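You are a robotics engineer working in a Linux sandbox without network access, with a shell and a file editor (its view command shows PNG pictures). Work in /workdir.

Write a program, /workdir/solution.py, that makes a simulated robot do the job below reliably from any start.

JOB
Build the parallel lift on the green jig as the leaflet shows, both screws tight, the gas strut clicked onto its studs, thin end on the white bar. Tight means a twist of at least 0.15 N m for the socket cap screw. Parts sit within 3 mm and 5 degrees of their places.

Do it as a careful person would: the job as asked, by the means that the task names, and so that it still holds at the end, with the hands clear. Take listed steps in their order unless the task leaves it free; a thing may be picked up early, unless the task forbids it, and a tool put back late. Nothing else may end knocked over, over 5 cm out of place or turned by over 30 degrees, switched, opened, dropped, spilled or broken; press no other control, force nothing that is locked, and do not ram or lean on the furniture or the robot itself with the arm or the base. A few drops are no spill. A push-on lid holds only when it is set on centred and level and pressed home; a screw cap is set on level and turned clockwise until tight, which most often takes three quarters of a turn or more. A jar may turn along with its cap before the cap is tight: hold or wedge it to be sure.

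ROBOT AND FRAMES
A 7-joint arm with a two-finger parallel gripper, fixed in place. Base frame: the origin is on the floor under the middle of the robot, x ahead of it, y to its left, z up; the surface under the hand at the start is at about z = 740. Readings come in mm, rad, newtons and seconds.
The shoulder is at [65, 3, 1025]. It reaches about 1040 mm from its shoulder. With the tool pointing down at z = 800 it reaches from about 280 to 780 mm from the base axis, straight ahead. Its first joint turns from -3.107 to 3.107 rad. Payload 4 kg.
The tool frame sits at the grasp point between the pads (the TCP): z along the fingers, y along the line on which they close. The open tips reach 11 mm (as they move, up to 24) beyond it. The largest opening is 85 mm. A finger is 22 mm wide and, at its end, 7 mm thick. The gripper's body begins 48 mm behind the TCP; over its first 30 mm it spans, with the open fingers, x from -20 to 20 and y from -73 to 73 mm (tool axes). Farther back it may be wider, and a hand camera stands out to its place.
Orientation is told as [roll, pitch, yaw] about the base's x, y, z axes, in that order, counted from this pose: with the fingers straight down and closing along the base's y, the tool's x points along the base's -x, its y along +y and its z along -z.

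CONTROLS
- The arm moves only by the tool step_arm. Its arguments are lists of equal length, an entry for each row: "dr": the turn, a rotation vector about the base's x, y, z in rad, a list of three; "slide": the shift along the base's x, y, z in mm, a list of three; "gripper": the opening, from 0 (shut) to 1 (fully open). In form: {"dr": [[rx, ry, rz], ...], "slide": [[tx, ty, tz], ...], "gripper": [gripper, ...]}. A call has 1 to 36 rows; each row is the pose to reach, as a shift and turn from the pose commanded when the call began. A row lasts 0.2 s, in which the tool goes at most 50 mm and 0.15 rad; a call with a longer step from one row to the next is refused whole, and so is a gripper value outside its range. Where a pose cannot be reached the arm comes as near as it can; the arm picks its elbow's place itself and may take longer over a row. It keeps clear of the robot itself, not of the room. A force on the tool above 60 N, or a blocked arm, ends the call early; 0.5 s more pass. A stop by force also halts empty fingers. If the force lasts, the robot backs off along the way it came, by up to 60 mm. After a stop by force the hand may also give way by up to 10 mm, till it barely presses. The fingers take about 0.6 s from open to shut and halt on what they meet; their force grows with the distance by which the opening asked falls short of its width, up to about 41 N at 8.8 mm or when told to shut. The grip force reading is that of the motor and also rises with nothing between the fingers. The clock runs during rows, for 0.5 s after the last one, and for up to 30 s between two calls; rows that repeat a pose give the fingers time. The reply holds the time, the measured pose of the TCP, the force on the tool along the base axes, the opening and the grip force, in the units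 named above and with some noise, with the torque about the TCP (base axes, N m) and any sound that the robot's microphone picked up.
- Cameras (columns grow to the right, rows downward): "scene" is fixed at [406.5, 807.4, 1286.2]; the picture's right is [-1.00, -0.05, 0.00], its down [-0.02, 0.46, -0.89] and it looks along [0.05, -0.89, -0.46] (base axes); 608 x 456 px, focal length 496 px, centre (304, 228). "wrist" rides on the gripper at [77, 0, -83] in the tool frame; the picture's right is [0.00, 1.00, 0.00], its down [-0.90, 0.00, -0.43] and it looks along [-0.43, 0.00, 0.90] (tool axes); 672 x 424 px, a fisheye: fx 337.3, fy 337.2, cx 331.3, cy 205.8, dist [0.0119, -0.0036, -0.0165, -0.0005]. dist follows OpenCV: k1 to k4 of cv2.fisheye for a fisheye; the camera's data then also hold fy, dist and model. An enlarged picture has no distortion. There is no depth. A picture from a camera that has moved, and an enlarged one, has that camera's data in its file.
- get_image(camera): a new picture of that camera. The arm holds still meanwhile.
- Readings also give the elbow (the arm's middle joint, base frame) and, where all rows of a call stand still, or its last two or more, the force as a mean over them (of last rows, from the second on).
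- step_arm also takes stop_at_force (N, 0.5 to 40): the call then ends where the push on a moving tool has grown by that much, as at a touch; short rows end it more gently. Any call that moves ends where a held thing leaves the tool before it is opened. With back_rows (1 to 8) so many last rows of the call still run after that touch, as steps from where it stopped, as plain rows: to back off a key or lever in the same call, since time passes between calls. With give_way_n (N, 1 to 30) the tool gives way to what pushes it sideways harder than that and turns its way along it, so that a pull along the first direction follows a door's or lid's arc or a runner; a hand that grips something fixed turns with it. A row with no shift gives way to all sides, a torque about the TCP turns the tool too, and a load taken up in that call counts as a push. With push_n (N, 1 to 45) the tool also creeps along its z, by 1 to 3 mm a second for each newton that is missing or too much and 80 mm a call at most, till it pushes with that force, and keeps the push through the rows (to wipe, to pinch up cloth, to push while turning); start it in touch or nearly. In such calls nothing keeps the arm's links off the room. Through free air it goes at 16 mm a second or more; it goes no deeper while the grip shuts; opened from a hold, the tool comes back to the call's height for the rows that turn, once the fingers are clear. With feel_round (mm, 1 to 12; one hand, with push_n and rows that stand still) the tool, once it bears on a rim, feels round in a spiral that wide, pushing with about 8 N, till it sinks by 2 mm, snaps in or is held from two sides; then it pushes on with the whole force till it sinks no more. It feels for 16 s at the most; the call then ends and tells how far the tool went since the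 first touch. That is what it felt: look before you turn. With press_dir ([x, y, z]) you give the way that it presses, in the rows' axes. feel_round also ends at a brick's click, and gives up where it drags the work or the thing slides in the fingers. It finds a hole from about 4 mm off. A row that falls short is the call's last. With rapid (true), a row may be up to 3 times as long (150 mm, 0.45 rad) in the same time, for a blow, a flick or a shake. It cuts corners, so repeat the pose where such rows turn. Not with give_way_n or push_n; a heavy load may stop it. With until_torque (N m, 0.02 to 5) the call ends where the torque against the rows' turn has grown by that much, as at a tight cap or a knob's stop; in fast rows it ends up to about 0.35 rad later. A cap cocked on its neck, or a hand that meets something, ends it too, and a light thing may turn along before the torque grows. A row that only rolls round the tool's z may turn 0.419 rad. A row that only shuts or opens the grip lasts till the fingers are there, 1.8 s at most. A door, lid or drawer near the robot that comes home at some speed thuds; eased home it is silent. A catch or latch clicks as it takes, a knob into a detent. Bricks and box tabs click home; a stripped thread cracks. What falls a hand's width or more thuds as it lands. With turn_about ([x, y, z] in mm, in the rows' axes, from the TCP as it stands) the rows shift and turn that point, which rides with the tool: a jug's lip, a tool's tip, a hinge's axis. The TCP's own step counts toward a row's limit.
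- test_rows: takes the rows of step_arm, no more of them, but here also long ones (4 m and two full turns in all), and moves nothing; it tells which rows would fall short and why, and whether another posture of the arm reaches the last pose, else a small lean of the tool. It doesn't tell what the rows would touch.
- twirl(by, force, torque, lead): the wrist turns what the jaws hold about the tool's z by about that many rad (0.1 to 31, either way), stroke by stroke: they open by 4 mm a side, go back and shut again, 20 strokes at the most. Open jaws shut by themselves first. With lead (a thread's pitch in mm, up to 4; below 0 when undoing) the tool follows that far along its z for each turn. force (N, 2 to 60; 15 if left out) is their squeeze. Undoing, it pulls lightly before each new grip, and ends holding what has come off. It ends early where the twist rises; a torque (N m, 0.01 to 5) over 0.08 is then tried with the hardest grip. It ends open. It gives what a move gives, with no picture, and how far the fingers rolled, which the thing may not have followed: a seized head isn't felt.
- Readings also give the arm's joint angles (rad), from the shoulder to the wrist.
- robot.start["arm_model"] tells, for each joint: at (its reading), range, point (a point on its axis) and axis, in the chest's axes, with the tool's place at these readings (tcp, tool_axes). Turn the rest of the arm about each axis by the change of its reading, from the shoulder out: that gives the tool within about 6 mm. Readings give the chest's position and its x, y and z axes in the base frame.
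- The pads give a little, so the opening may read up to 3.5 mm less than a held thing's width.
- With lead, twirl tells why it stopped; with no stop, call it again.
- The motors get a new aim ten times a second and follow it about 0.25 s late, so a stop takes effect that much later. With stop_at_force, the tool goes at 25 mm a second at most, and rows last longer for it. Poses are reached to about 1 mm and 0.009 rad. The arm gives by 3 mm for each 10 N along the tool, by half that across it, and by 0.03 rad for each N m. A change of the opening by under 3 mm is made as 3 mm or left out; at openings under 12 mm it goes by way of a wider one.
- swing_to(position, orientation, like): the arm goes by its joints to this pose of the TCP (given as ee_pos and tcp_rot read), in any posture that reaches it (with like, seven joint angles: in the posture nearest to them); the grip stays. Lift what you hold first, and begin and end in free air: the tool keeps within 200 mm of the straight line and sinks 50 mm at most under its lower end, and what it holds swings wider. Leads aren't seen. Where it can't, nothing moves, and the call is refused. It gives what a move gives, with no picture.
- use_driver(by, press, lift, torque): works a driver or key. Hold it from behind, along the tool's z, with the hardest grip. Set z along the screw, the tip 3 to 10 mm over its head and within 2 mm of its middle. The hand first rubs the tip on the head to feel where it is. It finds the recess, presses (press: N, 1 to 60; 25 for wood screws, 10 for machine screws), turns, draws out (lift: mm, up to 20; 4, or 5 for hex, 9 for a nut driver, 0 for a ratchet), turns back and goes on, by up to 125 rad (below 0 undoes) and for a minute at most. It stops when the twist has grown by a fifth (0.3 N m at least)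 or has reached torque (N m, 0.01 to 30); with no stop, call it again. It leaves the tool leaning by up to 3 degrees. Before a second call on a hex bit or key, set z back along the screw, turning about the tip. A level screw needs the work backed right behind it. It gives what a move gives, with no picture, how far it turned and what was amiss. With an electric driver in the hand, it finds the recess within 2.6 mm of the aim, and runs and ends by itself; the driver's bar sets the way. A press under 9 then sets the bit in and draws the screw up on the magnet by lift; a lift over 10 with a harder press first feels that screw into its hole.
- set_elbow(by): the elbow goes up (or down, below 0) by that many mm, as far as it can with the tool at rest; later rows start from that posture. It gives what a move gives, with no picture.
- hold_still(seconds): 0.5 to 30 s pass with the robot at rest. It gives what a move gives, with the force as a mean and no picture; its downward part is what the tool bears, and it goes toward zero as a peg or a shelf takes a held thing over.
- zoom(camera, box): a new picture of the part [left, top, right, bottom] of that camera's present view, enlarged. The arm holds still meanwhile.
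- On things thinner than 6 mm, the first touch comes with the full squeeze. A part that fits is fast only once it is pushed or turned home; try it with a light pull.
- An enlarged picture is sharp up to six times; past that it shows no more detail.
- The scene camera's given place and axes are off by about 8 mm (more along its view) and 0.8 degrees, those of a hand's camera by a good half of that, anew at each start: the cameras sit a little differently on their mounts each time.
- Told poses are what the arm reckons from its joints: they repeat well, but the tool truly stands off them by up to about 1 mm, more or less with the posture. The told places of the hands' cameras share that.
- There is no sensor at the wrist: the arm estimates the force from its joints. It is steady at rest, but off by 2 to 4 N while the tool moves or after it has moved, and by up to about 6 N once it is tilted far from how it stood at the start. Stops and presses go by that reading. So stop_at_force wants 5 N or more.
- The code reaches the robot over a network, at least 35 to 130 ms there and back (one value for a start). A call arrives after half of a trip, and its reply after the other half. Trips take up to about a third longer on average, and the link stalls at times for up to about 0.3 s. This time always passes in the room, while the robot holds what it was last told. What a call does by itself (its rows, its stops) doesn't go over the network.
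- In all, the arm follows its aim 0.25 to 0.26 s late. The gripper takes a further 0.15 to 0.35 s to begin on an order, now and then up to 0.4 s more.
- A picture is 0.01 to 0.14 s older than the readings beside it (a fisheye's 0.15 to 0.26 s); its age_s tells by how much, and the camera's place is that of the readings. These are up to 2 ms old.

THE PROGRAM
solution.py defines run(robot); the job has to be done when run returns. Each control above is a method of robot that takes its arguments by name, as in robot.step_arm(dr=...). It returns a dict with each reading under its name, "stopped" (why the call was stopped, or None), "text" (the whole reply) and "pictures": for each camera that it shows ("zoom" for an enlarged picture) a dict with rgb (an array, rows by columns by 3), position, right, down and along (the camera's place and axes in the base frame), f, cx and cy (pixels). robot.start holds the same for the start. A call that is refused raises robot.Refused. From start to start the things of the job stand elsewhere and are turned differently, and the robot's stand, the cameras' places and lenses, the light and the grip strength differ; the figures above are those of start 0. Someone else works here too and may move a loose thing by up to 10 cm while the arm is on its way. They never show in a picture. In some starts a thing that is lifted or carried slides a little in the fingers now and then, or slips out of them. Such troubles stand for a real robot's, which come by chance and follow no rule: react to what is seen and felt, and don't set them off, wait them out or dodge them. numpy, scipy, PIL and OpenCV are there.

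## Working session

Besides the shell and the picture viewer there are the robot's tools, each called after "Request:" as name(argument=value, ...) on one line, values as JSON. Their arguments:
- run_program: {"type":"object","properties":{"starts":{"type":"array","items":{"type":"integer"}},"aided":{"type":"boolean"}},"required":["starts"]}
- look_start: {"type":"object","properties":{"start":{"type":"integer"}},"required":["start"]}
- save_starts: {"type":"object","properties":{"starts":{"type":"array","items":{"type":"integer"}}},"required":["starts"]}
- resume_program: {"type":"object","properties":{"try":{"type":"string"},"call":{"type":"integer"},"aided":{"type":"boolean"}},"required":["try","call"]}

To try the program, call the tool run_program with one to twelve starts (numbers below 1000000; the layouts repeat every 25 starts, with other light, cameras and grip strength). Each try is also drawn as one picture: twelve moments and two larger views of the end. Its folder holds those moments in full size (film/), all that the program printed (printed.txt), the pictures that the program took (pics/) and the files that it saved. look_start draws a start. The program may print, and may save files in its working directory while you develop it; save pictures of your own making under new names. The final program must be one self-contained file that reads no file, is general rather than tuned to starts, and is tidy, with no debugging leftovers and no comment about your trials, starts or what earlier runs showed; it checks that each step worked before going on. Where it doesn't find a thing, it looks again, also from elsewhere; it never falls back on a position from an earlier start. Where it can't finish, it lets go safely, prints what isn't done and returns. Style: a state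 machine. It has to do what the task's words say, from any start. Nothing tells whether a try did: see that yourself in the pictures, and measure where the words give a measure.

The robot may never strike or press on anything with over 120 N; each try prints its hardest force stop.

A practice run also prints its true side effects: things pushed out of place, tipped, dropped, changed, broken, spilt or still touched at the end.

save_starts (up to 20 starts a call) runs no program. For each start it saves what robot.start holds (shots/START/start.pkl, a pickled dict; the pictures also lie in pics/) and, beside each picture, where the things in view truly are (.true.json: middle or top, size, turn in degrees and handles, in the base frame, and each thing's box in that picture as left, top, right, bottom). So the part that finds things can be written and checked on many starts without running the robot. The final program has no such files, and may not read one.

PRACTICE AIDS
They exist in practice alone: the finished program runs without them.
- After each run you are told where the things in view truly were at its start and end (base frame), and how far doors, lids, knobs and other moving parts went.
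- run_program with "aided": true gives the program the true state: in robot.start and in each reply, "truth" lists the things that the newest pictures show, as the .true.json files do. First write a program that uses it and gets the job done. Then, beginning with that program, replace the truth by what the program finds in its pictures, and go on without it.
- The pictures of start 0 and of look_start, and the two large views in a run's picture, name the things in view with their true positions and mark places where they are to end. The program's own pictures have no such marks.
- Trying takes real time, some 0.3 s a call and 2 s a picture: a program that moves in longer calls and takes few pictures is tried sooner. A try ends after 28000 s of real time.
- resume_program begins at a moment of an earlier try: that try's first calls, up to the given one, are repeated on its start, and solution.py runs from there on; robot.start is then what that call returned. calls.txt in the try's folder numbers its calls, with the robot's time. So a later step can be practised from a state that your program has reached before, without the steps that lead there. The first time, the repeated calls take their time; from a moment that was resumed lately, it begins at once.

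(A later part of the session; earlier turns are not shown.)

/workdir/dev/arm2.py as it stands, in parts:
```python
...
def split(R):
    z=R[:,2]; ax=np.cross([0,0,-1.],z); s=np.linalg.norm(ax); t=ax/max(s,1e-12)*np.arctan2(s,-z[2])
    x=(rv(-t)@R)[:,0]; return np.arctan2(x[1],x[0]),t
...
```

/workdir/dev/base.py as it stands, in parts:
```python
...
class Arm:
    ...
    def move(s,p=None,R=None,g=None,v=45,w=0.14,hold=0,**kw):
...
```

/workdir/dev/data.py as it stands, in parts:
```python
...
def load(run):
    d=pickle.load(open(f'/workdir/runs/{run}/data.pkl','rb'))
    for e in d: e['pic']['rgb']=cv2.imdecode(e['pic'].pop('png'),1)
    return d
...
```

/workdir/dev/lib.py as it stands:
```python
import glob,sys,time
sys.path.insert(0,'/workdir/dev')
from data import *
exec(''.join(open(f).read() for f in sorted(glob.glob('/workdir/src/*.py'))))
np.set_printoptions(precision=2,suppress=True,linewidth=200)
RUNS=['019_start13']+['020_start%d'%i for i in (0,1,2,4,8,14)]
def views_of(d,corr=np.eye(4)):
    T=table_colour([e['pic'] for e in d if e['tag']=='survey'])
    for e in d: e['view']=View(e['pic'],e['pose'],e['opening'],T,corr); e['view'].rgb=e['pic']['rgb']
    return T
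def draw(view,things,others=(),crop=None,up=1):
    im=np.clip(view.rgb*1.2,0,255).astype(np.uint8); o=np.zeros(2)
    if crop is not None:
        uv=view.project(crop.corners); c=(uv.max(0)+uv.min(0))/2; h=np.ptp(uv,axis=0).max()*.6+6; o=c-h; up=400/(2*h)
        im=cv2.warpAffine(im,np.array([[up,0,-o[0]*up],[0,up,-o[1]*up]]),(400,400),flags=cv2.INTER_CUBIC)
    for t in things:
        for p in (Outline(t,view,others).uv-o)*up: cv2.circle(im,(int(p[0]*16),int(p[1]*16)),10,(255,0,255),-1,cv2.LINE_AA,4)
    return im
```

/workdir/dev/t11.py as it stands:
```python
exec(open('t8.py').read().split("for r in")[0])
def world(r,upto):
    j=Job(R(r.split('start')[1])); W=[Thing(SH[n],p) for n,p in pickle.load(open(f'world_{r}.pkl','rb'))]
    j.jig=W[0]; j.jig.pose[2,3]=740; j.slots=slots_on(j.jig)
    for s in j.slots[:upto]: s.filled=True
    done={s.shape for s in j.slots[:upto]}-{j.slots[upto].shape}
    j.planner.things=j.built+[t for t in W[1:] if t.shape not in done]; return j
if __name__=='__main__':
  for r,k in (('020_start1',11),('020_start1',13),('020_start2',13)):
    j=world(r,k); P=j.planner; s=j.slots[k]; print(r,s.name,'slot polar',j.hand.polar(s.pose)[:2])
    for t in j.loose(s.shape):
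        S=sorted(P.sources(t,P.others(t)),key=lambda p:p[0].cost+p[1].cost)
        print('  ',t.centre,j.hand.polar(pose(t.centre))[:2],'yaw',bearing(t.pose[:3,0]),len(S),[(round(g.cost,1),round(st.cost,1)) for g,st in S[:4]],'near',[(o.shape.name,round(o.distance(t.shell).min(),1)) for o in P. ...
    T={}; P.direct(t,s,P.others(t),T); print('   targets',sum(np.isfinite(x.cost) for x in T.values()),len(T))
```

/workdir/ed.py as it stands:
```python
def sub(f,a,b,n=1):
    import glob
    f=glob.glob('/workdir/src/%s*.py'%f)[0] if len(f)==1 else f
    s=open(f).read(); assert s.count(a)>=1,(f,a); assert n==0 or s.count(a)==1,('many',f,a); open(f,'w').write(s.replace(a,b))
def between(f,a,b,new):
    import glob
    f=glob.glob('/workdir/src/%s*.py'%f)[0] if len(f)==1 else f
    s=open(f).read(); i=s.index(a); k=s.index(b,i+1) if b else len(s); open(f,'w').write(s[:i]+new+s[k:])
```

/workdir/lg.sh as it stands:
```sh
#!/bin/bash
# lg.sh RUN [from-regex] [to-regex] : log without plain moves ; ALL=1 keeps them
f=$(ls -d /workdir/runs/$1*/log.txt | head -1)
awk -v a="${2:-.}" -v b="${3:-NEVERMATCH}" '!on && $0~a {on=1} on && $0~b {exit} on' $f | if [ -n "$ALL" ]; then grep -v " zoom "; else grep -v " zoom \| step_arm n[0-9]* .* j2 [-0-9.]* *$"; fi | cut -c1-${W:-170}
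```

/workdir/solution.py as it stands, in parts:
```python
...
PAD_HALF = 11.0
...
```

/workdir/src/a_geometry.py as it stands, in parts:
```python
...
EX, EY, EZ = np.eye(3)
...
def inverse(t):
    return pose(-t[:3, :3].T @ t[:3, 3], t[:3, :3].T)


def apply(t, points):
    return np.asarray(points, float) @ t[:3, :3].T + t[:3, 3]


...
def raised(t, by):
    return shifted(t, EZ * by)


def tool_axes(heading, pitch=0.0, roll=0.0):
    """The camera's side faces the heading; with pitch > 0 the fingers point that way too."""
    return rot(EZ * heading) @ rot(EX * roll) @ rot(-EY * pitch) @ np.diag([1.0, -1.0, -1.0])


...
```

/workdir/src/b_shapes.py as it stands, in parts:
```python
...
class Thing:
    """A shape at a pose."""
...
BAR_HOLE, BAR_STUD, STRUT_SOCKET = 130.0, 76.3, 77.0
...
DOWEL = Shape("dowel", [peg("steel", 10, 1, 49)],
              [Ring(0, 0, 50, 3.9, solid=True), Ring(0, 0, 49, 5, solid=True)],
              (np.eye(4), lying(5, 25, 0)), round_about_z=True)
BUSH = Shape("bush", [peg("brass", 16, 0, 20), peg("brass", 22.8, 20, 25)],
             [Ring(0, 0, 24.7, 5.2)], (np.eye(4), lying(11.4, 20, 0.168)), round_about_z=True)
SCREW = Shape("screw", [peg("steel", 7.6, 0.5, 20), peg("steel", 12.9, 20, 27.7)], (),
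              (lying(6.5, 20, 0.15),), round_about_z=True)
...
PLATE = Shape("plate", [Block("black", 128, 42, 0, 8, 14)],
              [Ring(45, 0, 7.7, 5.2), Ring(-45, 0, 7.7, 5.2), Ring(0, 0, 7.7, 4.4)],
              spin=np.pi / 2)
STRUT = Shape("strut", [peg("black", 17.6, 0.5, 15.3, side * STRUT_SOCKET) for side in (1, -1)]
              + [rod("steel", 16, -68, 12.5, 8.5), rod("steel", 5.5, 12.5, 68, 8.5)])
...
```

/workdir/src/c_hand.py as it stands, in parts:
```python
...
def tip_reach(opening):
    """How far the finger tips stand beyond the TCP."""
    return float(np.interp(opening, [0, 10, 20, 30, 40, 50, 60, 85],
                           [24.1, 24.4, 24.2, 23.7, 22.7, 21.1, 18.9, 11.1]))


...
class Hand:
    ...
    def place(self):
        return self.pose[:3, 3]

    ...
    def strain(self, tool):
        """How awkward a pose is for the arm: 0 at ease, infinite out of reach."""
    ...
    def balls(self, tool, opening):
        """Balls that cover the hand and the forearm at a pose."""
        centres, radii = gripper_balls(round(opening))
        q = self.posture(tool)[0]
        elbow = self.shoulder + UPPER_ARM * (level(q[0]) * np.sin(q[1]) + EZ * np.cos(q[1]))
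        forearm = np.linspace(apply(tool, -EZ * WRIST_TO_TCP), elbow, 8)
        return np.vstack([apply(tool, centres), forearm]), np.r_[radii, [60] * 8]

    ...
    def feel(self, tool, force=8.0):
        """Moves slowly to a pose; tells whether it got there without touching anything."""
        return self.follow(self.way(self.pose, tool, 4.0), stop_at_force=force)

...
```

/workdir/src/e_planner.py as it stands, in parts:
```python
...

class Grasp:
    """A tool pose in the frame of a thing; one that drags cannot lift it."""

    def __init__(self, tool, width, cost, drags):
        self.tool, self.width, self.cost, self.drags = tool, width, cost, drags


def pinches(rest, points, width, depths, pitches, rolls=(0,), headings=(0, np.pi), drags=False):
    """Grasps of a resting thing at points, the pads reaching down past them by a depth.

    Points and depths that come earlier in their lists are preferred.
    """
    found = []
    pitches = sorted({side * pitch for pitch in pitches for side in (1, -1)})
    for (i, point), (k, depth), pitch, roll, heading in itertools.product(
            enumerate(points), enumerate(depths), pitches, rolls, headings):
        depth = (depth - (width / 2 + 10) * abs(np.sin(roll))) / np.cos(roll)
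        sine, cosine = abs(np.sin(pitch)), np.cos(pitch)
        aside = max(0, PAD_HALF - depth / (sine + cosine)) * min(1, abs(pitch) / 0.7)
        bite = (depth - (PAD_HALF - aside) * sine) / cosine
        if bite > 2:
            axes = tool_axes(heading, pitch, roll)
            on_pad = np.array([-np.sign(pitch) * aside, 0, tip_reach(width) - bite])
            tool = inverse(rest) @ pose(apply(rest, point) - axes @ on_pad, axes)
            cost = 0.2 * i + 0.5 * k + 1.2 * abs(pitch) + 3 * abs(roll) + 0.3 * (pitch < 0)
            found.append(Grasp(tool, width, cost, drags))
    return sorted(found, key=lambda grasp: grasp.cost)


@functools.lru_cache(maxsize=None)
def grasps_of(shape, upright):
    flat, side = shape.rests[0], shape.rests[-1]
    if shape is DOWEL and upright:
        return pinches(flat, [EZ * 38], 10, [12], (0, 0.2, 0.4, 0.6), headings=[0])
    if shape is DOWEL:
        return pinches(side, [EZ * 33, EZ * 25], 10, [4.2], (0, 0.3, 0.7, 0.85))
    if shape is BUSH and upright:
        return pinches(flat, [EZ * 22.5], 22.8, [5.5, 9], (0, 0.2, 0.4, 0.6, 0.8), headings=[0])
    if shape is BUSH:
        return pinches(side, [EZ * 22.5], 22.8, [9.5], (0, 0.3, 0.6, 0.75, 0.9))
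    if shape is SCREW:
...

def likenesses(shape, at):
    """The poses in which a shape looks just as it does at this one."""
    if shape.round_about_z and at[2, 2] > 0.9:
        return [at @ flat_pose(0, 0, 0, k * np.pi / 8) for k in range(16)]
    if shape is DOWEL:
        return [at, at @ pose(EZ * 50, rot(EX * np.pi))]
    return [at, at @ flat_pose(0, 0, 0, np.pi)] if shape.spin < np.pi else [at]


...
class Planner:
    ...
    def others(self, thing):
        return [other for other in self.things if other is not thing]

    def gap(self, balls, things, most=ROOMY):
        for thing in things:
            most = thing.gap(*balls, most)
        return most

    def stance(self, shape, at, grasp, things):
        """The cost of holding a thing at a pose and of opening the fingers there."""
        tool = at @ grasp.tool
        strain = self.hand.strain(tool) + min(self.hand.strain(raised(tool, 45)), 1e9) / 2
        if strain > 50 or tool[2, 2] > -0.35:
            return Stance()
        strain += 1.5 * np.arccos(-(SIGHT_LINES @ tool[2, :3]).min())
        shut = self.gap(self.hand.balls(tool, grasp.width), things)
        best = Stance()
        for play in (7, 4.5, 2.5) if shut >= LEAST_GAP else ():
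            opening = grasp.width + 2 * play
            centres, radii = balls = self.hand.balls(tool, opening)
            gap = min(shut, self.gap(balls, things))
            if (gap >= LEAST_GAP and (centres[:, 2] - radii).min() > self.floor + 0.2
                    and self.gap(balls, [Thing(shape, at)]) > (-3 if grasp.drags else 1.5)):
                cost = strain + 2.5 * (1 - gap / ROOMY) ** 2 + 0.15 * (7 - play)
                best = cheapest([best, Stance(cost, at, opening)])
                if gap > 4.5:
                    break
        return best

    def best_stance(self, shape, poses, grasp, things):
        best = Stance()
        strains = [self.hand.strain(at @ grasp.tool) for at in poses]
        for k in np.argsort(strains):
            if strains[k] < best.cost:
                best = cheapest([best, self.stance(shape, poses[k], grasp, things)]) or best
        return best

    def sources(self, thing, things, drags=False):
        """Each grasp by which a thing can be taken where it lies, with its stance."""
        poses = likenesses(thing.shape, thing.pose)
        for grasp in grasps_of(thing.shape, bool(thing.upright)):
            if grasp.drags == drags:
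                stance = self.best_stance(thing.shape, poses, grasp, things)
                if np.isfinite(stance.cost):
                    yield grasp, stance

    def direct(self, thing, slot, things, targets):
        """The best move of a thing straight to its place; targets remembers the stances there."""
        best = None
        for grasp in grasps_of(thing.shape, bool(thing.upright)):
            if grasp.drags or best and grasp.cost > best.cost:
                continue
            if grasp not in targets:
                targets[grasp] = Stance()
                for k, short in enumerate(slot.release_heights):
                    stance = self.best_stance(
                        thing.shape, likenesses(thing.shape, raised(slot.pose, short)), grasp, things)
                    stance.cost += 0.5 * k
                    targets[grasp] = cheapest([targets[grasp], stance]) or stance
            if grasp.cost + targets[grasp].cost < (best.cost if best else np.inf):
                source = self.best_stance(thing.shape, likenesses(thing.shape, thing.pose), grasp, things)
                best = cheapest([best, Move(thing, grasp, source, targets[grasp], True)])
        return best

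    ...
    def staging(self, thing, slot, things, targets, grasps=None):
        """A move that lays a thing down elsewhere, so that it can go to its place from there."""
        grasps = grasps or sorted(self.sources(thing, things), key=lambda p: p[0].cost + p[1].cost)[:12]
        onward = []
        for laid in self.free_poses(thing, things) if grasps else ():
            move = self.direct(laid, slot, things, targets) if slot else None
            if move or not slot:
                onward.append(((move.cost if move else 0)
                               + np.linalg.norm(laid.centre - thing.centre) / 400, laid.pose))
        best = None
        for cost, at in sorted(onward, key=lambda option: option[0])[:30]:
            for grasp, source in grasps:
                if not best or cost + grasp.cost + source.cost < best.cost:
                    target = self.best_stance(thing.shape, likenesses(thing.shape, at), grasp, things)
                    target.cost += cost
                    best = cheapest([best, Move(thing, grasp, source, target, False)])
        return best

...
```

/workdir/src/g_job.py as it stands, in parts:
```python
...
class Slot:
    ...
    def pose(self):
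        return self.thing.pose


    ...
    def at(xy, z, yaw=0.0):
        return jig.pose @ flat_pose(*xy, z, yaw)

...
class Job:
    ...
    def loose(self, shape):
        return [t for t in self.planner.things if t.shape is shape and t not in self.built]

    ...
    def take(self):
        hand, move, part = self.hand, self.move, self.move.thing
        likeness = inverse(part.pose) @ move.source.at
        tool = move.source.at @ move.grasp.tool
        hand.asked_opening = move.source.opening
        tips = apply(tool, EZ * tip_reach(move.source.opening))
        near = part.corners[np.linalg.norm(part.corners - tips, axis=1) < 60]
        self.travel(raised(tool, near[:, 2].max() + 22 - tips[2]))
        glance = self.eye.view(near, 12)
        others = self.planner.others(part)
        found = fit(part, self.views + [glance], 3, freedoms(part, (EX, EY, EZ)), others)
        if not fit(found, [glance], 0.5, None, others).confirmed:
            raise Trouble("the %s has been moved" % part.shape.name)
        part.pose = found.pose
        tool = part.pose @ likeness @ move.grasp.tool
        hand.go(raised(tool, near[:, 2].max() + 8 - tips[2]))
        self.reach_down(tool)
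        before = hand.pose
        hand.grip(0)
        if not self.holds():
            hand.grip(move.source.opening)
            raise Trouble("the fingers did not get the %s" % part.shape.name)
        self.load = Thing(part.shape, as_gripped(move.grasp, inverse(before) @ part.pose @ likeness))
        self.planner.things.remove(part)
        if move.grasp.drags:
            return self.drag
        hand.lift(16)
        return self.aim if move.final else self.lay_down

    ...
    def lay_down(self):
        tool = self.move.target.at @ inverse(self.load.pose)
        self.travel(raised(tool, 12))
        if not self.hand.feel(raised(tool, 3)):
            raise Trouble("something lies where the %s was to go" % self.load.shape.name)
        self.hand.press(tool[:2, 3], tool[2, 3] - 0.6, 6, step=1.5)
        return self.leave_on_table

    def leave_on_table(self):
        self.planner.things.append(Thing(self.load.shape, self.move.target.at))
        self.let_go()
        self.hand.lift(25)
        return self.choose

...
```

```bash
cd /workdir; python3 - <<'EOF'
from ed import *
between('e','class Grasp:','def likenesses','''class Grasp:
    """A tool pose in the frame of a thing.

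    Its use is to "place" the thing exactly, only to "shift" it, or only to "drag" it.
    """

    def __init__(self, tool, width, cost, use):
        self.tool, self.width, self.cost, self.use = tool, width, cost, use


def pinches(rest, points, width, depths, pitches, rolls=(0,), headings=(0, np.pi), use="place"):
    """Grasps of a resting thing at points, the pads reaching down past them by a depth.

    Points and depths that come earlier in their lists are preferred.
    """
    found = []
    pitches = sorted({side * pitch for pitch in pitches for side in (1, -1)})
    for (i, point), (k, depth), pitch, roll, heading in itertools.product(
            enumerate(points), enumerate(depths), pitches, rolls, headings):
        depth = (depth - (width / 2 + 10) * abs(np.sin(roll))) / np.cos(roll)
        sine, cosine = abs(np.sin(pitch)), np.cos(pitch)
        aside = max(0, PAD_HALF - depth / (sine + cosine)) * min(1, abs(pitch) / 0.7)
        bite = (depth - (PAD_HALF - aside) * sine) / cosine
        if bite > 2:
            axes = tool_axes(heading, pitch, roll)
            on_pad = np.array([-np.sign(pitch) * aside, 0, tip_reach(width) - bite])
            tool = inverse(rest) @ pose(apply(rest, point) - axes @ on_pad, axes)
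            cost = (0.2 * i + 0.5 * k + 1.2 * abs(pitch) + 3 * abs(roll) + 0.3 * (pitch < 0)
                    + (use == "shift"))
            found.append(Grasp(tool, width, cost, use))
    return sorted(found, key=lambda grasp: grasp.cost)


@functools.lru_cache(maxsize=None)
def grasps_of(shape, upright):
    flat, side = shape.rests[0], shape.rests[-1]

    def end_to_end(length, depth):
        return pinches(side, [(0, y, length / 2) for y in (0, 6, -6)], length, [depth], (0, 0.2),
                       headings=(np.pi / 2, -np.pi / 2), use="shift")

    if shape is DOWEL and upright:
        return pinches(flat, [EZ * 38], 10, [12], (0, 0.2, 0.4, 0.6), headings=[0])
    if shape is DOWEL:
        return (pinches(side, [EZ * 33, EZ * 25], 10, [4.2], (0, 0.3, 0.7, 0.85))
                + pinches(side, [EZ * 12, EZ * 42], 10, [4.2], (0, 0.3), use="shift")
                + end_to_end(50, 4.2))
    if shape is BUSH and upright:
        return pinches(flat, [EZ * 22.5], 22.8, [5.5, 9], (0, 0.2, 0.4, 0.6, 0.8), headings=[0])
    if shape is BUSH:
        return pinches(side, [EZ * 22.5], 22.8, [9.5], (0, 0.3, 0.6, 0.75, 0.9)) + end_to_end(25, 8)
    if shape is SCREW:
        return (pinches(side, [EZ * 25], 13, [6.0], (0, 0.25, 0.5, 0.75, 0.84, 0.95), (0, 0.15, -0.15))
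                + pinches(side, [EZ * 7], 7.8, [3.8], [0], use="shift") + end_to_end(28, 4.8))
    if shape is PLATE:
        points = [(x, 0, 4) for x in (0, 12, -12, 30, -30, 44, -44)]
        return (pinches(flat, points, 42, [6.5, 3.2], (0, 0.15, 0.3, 0.45, 0.6, 0.75, 0.9, 1.05))
                + pinches(flat, points[:3], 42, [9.5, 13], (0, 0.3, 0.6), (0.14, -0.14, 0.28, -0.28),
                          use="shift"))
    if shape is STRUT:
        return (pinches(flat, [(x, 0, 8.5) for x in (-20, -8, -34, 2, -48)], 17, [7.4],
                        (0, 0.2, 0.4, 0.6, 0.8, 1.0), (0, 0.22, -0.22))
                + pinches(flat, [(x, 0, 8) for x in (-STRUT_SOCKET, STRUT_SOCKET)], 17.6, [6.5],
                          (0.5, 0.75, 1.0, 1.15), headings=np.arange(16) * np.pi / 8, use="drag"))
    return (pinches(flat, [(x, 0, 12) for x in (0, 12, -12, 26, -26)], 28, [9, 3.2],
                    (0, 0.2, 0.4, 0.6, 0.8))
            + pinches(flat, [(x, 0, 10) for x in (110, -110, 55, -55)], 28, [8.5], (0, 0.3, 0.6, 0.9),
                      (0, 0.15, -0.15), use="drag"))


''')
sub('e','(-3 if grasp.drags else 1.5)','(1.5 if grasp.use == "place" else -3)')
sub('e','if grasp.drags == drags:','if (grasp.use == "drag") == drags:')
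sub('e','if grasp.drags or best and','if grasp.use != "place" or best and')
sub('e','''            for grasp, source in grasps:
                if not best or cost + grasp.cost + source.cost < best.cost:
                    target = self.best_stance(thing.shape, likenesses(thing.shape, at), grasp, things)
                    target.cost += cost
''','''            for (grasp, source), drop in itertools.product(grasps, (0, 3, 6.5, 10)):
                if not best or cost + drop + grasp.cost + source.cost < best.cost:
                    target = self.best_stance(
                        thing.shape, likenesses(thing.shape, raised(at, drop)), grasp, things)
                    target.cost += cost + drop
''')
sub('g','move.grasp.drags:','move.grasp.use == "drag":')
sub('g','''        if not self.hand.feel(raised(tool, 3)):''','''        if not self.hand.feel(raised(tool, 3)) and self.hand.place[2] > tool[2, 3] + 7:''')
sub('g','''        self.planner.things.append(Thing(self.load.shape, self.move.target.at))
''','''        laid = Thing(self.load.shape, self.move.target.at)
        laid.pose = raised(laid.pose, self.planner.floor - laid.rest_height)
        self.planner.things.append(laid)
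''')
EOF
cd dev; python3 - <<'EOF'
import json,numpy as np
for s in range(20):
    T=json.load(open(f'../shots/{s}/pics/000_scene.true.json'))['things']; o=''
    for t in T:
        c=np.array(t['centre']); r=np.hypot(c[0]-60,c[1]); az=np.degrees(np.arctan2(c[1],c[0]-60))
        if r>715 or r<320:
            y=t['yaw']+(90 if 'side plate' in t['name'] else 0); o+=' %s r%d/%d;'%(t['name'].split()[-1],r,abs((y-az+90)%180-90))
    print(s,len(T),o)
EOF
(timeout 550 python3 t8.py 23 > /tmp/o1 2>&1 &) ; timeout 550 python3 t8.py 14 > /tmp/o2 2>&1; sleep 15; cat /tmp/o1 /tmp/o2
```

```text
0 16  plate r715/59; plate r779/62;
1 16  bush r762/41; plate r764/74; strut r960/37;
2 15  strut r819/23;
3 16  bush r717/25; bar r730/51; screw r741/54; strut r848/72;
4 16  bush r795/15; strut r862/38;
5 16  plate r733/74; screw r759/16; strut r875/77;
6 16  bar r725/29; plate r726/44; plate r779/48; strut r829/55;
7 16  plate r803/44; plate r855/47; strut r977/25;
8 16  bush r715/1; plate r760/59; strut r998/12;
9 16  bush r718/87; bar r719/60; strut r800/67;
10 16  strut r730/78;
11 16  plate r801/27; plate r836/31; strut r937/50;
12 16  plate r727/47; screw r756/38; strut r869/61;
13 16  bush r743/61; bar r295/50; screw r282/3;
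14 16  bush r786/25; plate r719/66; strut r860/51;
15 16  bar r724/31; screw r831/56;
16 16  plate r750/53; strut r893/85;
17 16  bush r312/71; strut r761/49;
18 15  bush r720/69; plate r764/58; screw r808/88; strut r916/29;
19 16  bush r805/67; bush r757/14; strut r726/39;
020_start1
   bush 1: bush final cost 0.2+0.0+0.5 open 37 37 r 661 lean 0.20 -> r 716 lean 0.20  3.3s
   plate 1: plate final cost 0.0+0.3+1.1 open 56 47 r 695 lean 0.00 -> r 673 lean 0.00  4.8s
Traceback (most recent call last):
  File "/workdir/dev/t8.py", line 20, in <module>
    if m.cost>2.5 or not m.final or time.time()-t0>3: print('   %s: %s %s cost %.1f+%.1f+%.1f open %.0f %.0f r %.0f lean %.2f -> r %.0f lean %.2f  %.1fs'%(slot.name,m.thing.shape.name,'final' if m.final else 'drag' if m.grasp.drags else 'stage',m.grasp.cost,m.source.cost,m.target.cost,m.source.opening,m.target.opening,j.hand.polar(T)[0],lean(T),j.hand.polar(U)[0],lean(U),time.time()-t0))
                                                                                                                                                                                                                          ^^^^^^^^^^^^^
AttributeError: 'Grasp' object has no attribute 'drags'
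020_start0
   bush 1: bush final cost 0.0+0.0+0.5 open 37 37 r 626 lean 0.00 -> r 623 lean 0.00  3.4s
   plate 1: plate final cost 0.6+0.8+0.2 open 56 56 r 721 lean 0.30 -> r 587 lean 0.30  6.1s
   screw 1: screw final cost 0.6+0.4+2.7 open 27 27 r 564 lean 0.25 -> r 581 lean 1.17  6.9s
   screw 2: screw final cost 0.3+0.5+3.0 open 27 27 r 497 lean 0.25 -> r 583 lean 1.17  3.5s
   strut: strut final cost 0.7+2.9+0.5 open 26 31 r 653 lean 0.22 -> r 581 lean 0.22  1.2s
020_start4
   bush 4: bush final cost 1.2+1.2+1.8 open 37 37 r 485 lean 0.75 -> r 527 lean 0.65  1.0s
   plate 1: plate final cost 0.0+0.2+1.1 open 56 47 r 624 lean 0.00 -> r 626 lean 0.00  3.5s
   screw 1: screw final cost 0.6+0.5+2.7 open 27 27 r 448 lean 0.25 -> r 624 lean 1.17  6.3s
Traceback (most recent call last):
  File "/workdir/dev/t8.py", line 20, in <module>
    if m.cost>2.5 or not m.final or time.time()-t0>3: print('   %s: %s %s cost %.1f+%.1f+%.1f open %.0f %.0f r %.0f lean %.2f -> r %.0f lean %.2f  %.1fs'%(slot.name,m.thing.shape.name,'final' if m.final else 'drag' if m.grasp.drags else 'stage',m.grasp.cost,m.source.cost,m.target.cost,m.source.opening,m.target.opening,j.hand.polar(T)[0],lean(T),j.hand.polar(U)[0],lean(U),time.time()-t0))
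                                                                                                                                                                                                                          ^^^^^^^^^^^^^
AttributeError: 'Grasp' object has no attribute 'drags'
```

```bash
cd /workdir/dev; sed -i "s/m.grasp.drags/m.grasp.use=='drag'/" t8.py; sed -i 's/length, \[depth\], (0, 0.2),/length, [depth], (0, 0.2, 0.4, 0.6),/' ../src/e_planner.py; cat > t12.py <<'EOF'
exec(open('t11.py').read().split("if __name__")[0])
j=world('020_start0',12); P=j.planner; s=j.slots[12]; t=j.loose(SCREW)[1]
for g in grasps_of(SCREW,False):
    ax=(SCREW.rests[0]@g.tool)
    if g.use!='place' or abs(ax[2,1])>.01: continue
    a=P.best_stance(SCREW,[t.pose],g,P.others(t)); o='camside %+d pitch %+.2f cost %.1f src %.1f'%(np.sign(ax[0,0]),np.arcsin(ax[2,0]),g.cost,a.cost)
    for h in (10,12):
        b=P.best_stance(SCREW,likenesses(SCREW,raised(s.pose,h)),g,P.others(t)); o+=' | tgt %.1f'%b.cost
        if b.at is not None: T=b.at@g.tool; o+=' strain %.1f gap %.1f'%(j.hand.strain(T),P.gap(j.hand.balls(T,b.opening),P.others(t)))
    print(o)
EOF
python3 t12.py
```

```text
camside +1 pitch -0.00 cost 0.0 src inf | tgt inf | tgt inf
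camside -1 pitch +0.00 cost 0.0 src 0.0 | tgt inf | tgt inf
camside +1 pitch +0.25 cost 0.3 src inf | tgt 3.5 strain 0.1 gap 1.5 | tgt 2.5 strain 0.1 gap 3.5
camside -1 pitch +0.25 cost 0.3 src 0.3 | tgt inf | tgt inf
camside +1 pitch -0.25 cost 0.6 src inf | tgt inf | tgt inf
camside -1 pitch -0.25 cost 0.6 src 0.4 | tgt 3.2 strain 0.4 gap 1.5 | tgt 2.2 strain 0.4 gap 3.5
camside +1 pitch +0.50 cost 0.6 src inf | tgt inf | tgt 2.5 strain 0.0 gap 2.7
camside -1 pitch +0.50 cost 0.6 src 1.7 | tgt inf | tgt inf
camside +1 pitch -0.50 cost 0.9 src 3.5 | tgt inf | tgt inf
camside -1 pitch -0.50 cost 0.9 src 1.3 | tgt inf | tgt 2.2 strain 0.4 gap 2.7
camside +1 pitch +0.75 cost 0.9 src inf | tgt 3.2 strain 0.1 gap 1.0 | tgt 2.1 strain 0.1 gap 3.0
camside -1 pitch +0.75 cost 0.9 src 3.9 | tgt inf | tgt inf
camside +1 pitch +0.84 cost 1.0 src inf | tgt 2.5 strain 0.1 gap 2.1 | tgt 1.6 strain 0.1 gap 4.1
camside -1 pitch +0.84 cost 1.0 src 5.0 | tgt inf | tgt inf
camside +1 pitch +0.95 cost 1.1 src inf | tgt 1.6 strain 0.1 gap 3.6 | tgt 1.0 strain 0.1 gap 5.6
camside -1 pitch +0.95 cost 1.1 src 6.3 | tgt inf | tgt inf
camside +1 pitch -0.75 cost 1.2 src inf | tgt inf | tgt inf
camside -1 pitch -0.75 cost 1.2 src inf | tgt 2.6 strain 0.3 gap 1.0 | tgt 1.5 strain 0.3 gap 3.0
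camside +1 pitch -0.84 cost 1.3 src inf | tgt inf | tgt inf
camside -1 pitch -0.84 cost 1.3 src inf | tgt 1.8 strain 0.2 gap 2.1 | tgt 1.0 strain 0.2 gap 4.1
camside +1 pitch -0.95 cost 1.4 src inf | tgt inf | tgt inf
camside -1 pitch -0.95 cost 1.4 src inf | tgt 1.1 strain 0.2 gap 3.6 | tgt 0.6 strain 0.2 gap 5.6
```

```bash
cd /workdir; for k in 1 3; do ALL=1 ./lg.sh 026 "insert bush $k" "inspect" | grep step_arm | sed 's/.*pos \[ *[-0-9.]* *[-0-9.]* *//; s/\] F \[ *[-0-9.]* *[-0-9.]* */:/; s/\] w.*//' | tr -d ' ' | tr '\n' ' '; echo; echo; done; grep "move bush" runs/026_start0/log.txt | head -1; for k in 2 3 4; do ALL=1 ./lg.sh 026 "insert dowel $k" "inspect" | grep step_arm | sed 's/.*pos \[ *[-0-9.]* *[-0-9.]* *//; s/\] F \[ *[-0-9.]* *[-0-9.]* */:/; s/\] w.*//' | tr -d ' ' | tr '\n' ' '; echo; done;  grep -A6 "== aim bush" runs/026_start0/log.txt | grep fit | sed 's/\[.*yaw.* sc/sc/' | cut -c1-130
```

```text
843.2:0.7 840.7:1.4 838.2:1.9 835.8:0.6 833.9:1.6 831.9:2.9 828.2:1.5 825.8:1.1 823.6:0.7 821.5:0.3 819.2:0.2 819.2:4.7 818.5:6.5 818.2:10. 816.4:9.3 815.5:12.3 815.4:14. 812.9:16.2 811.9:16.9 811.9:-0.7 812.1:1.3 832.5:-1. 828.2:0. 824.8:0.1 823.1:-0.3 821.4:1.7 821.3:5.2 821.2:8.8 821.1:11.3 821.:15.4 820.9:18.2 820.7:20.4 818.:22.2 816.7:22.2 813.5:20.9 810.2:21.8 810.2:25.2 810.2:29. 810.2:31.6 810.2:35.6 810.1:38.4 810.3:1.2 821.1:-0.7 

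842.6:0.4 840.1:1.3 837.5:2.3 835.2:0.7 832.7:1.5 829.9:1.7 828.:2.7 825.3:0.8 822.9:1.9 820.5:0.5 819.:1.4 818.9:4.2 817.3:6.6 817.1:9.8 815.4:10.1 815.3:14. 813.2:12.9 813.:15.6 809.9:14.3 809.9:0.8 810.1:1.3 830.2:-0.9 827.5:0.5 825.7:1.2 823.:0.9 820.2:-0.1 818.9:1.6 818.8:6.2 818.8:9. 818.8:11.5 818.7:15.2 818.3:17.8 815.3:18.1 813.:18.1 811.1:20.2 810.1:23.2 810.:25.4 810.:29.5 810.:32. 809.9:36. 809.9:38.8 810.1:2.4 821.7:-0.7 

   move bush [686.35  -3.37 752.62] final cost 0.0+0.0+0.5 open 36.8 36.8 from [626.35  -0.01 781.18   0.01   0.    -0.  ] to [623.13  -0.12 811.68   0.12   0.    -0.  ]
814.2:-0.7 814.4:-0.4 814.:0. 814.7:-0.8 814.8:0.7 812.3:1.2 810.:0.1 808.4:2.4 808.2:7.7 806.2:7.8 805.:9.8 804.9:14.8 803.2:14.3 801.2:14.7 799.:16.4 798.7:17. 798.7:19.2 798.7:20.9 798.7:1. 798.3:0. 819.:1.3 828.8:0.4 826.8:1.6 824.2:2.3 821.9:2.2 821.9:6.1 821.9:9. 821.9:13.3 821.8:16.9 821.8:21.6 821.8:25. 821.8:30. 821.8:32.9 821.8:37.9 821.9:-0.1 834.:0.1 
814.2:-0.8 814.3:0.1 811.7:0.5 809.4:1.2 809.1:4.1 808.1:6.7 807.:7.1 805.:7.9 805.:11.5 803.5:12.7 802.3:14.2 801.:16.3 798.8:17.6 798.8:19.1 798.8:18.8 798.8:20.3 798.8:3.4 798.9:0.9 819.4:-1.5 829.6:0.5 829.6:0.6 825.9:0.9 824.2:1.2 822.1:0.7 822.1:4.7 822.1:7.1 822.1:11.3 822.1:13.4 822.:17.7 822.:19.2 822.:23.3 822.:25.7 822.:29.5 822.:31.9 822.:36.2 822.:38.1 822.1:0.2 833.2:-1.6 
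814.5:-0.7 812.3:-0.2 809.8:0.2 808.5:4.8 808.5:8.1 808.4:10.5 806.7:11.6 805.3:12.7 805.3:16.3 805.:20.4 805.:1.3 804.9:1. 825.2:0.9 835.4:1.7 833.6:1.8 831.3:0.2 828.4:1.5 828.4:3.9 828.3:8. 828.3:11. 828.2:15.2 828.2:18.3 827.4:22.1 826.1:22.2 824.4:24.8 824.2:29.5 824.1:32.5 823.9:35.5 823.7:39.9 823.4:43.3 822.:44.4 821.9:0. 834.9:-0.8 
      fit r4.0 f2 dowel sc 0.31 sh 0.41 wk 0.21 share 0.63 moved [0.75 0.24 0.  ] turn 0.0 pics [55]
      fit r5.0 f3 bush sc 0.69 sh 0.28 wk 0.21 share 0.76 moved [-4.21  0.02 -4.91] turn 2.4 pics [56]
      fit r0.5 f1 bush sc 0.58 sh 0.18 wk 0.08 share 0.75 moved [-0.03 -0.   -0.  ] turn 0.0 pics [56]
      fit r4.0 f2 dowel sc 0.22 sh 0.40 wk 0.20 share 0.63 moved [0.26 0.13 0.  ] turn 0.0 pics [59]
      fit r5.0 f3 bush sc 0.66 sh 0.32 wk 0.22 share 0.76 moved [-3.07  0.02 -3.05] turn 2.3 pics [60]
      fit r0.5 f1 bush sc 0.55 sh 0.22 wk 0.08 share 0.75 moved [-0.27  0.    0.  ] turn 0.0 pics [60]
      fit r4.0 f2 dowel sc 0.23 sh 0.39 wk 0.20 share 0.63 moved [ 0.36 -0.25  0.  ] turn 0.0 pics [63]
      fit r5.0 f3 bush sc 0.67 sh 0.28 wk 0.16 share 0.76 moved [-2.62  1.08 -4.02] turn 2.3 pics [64]
      fit r0.5 f1 bush sc 0.61 sh 0.22 wk 0.08 share 0.75 moved [ 0.66 -0.27 -0.  ] turn 0.0 pics [64]
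      fit r4.0 f2 dowel sc 0.12 sh 0.33 wk 0.23 share 0.61 moved [ 0.79 -0.28  0.  ] turn 0.0 pics [67]
      fit r5.0 f3 bush sc 0.76 sh 0.39 wk 0.27 share 0.78 moved [-2.79  2.8  -3.17] turn 0.9 pics [68]
      fit r0.5 f1 bush sc 0.74 sh 0.32 wk 0.09 share 0.76 moved [ 0.12 -0.12 -0.04] turn 0.0 pics [68]
```

```bash
cd /workdir; ls; wc -l src/*
```

```text
build.py
dev
ed.py
lg.sh
mont.py
pics
runs
shots
solution.py
src
start0
  114 src/a_geometry.py
  181 src/b_shapes.py
  242 src/c_hand.py
  396 src/d_vision.py
  353 src/e_planner.py
   40 src/f_eye.py
  461 src/g_job.py
 1787 total
```

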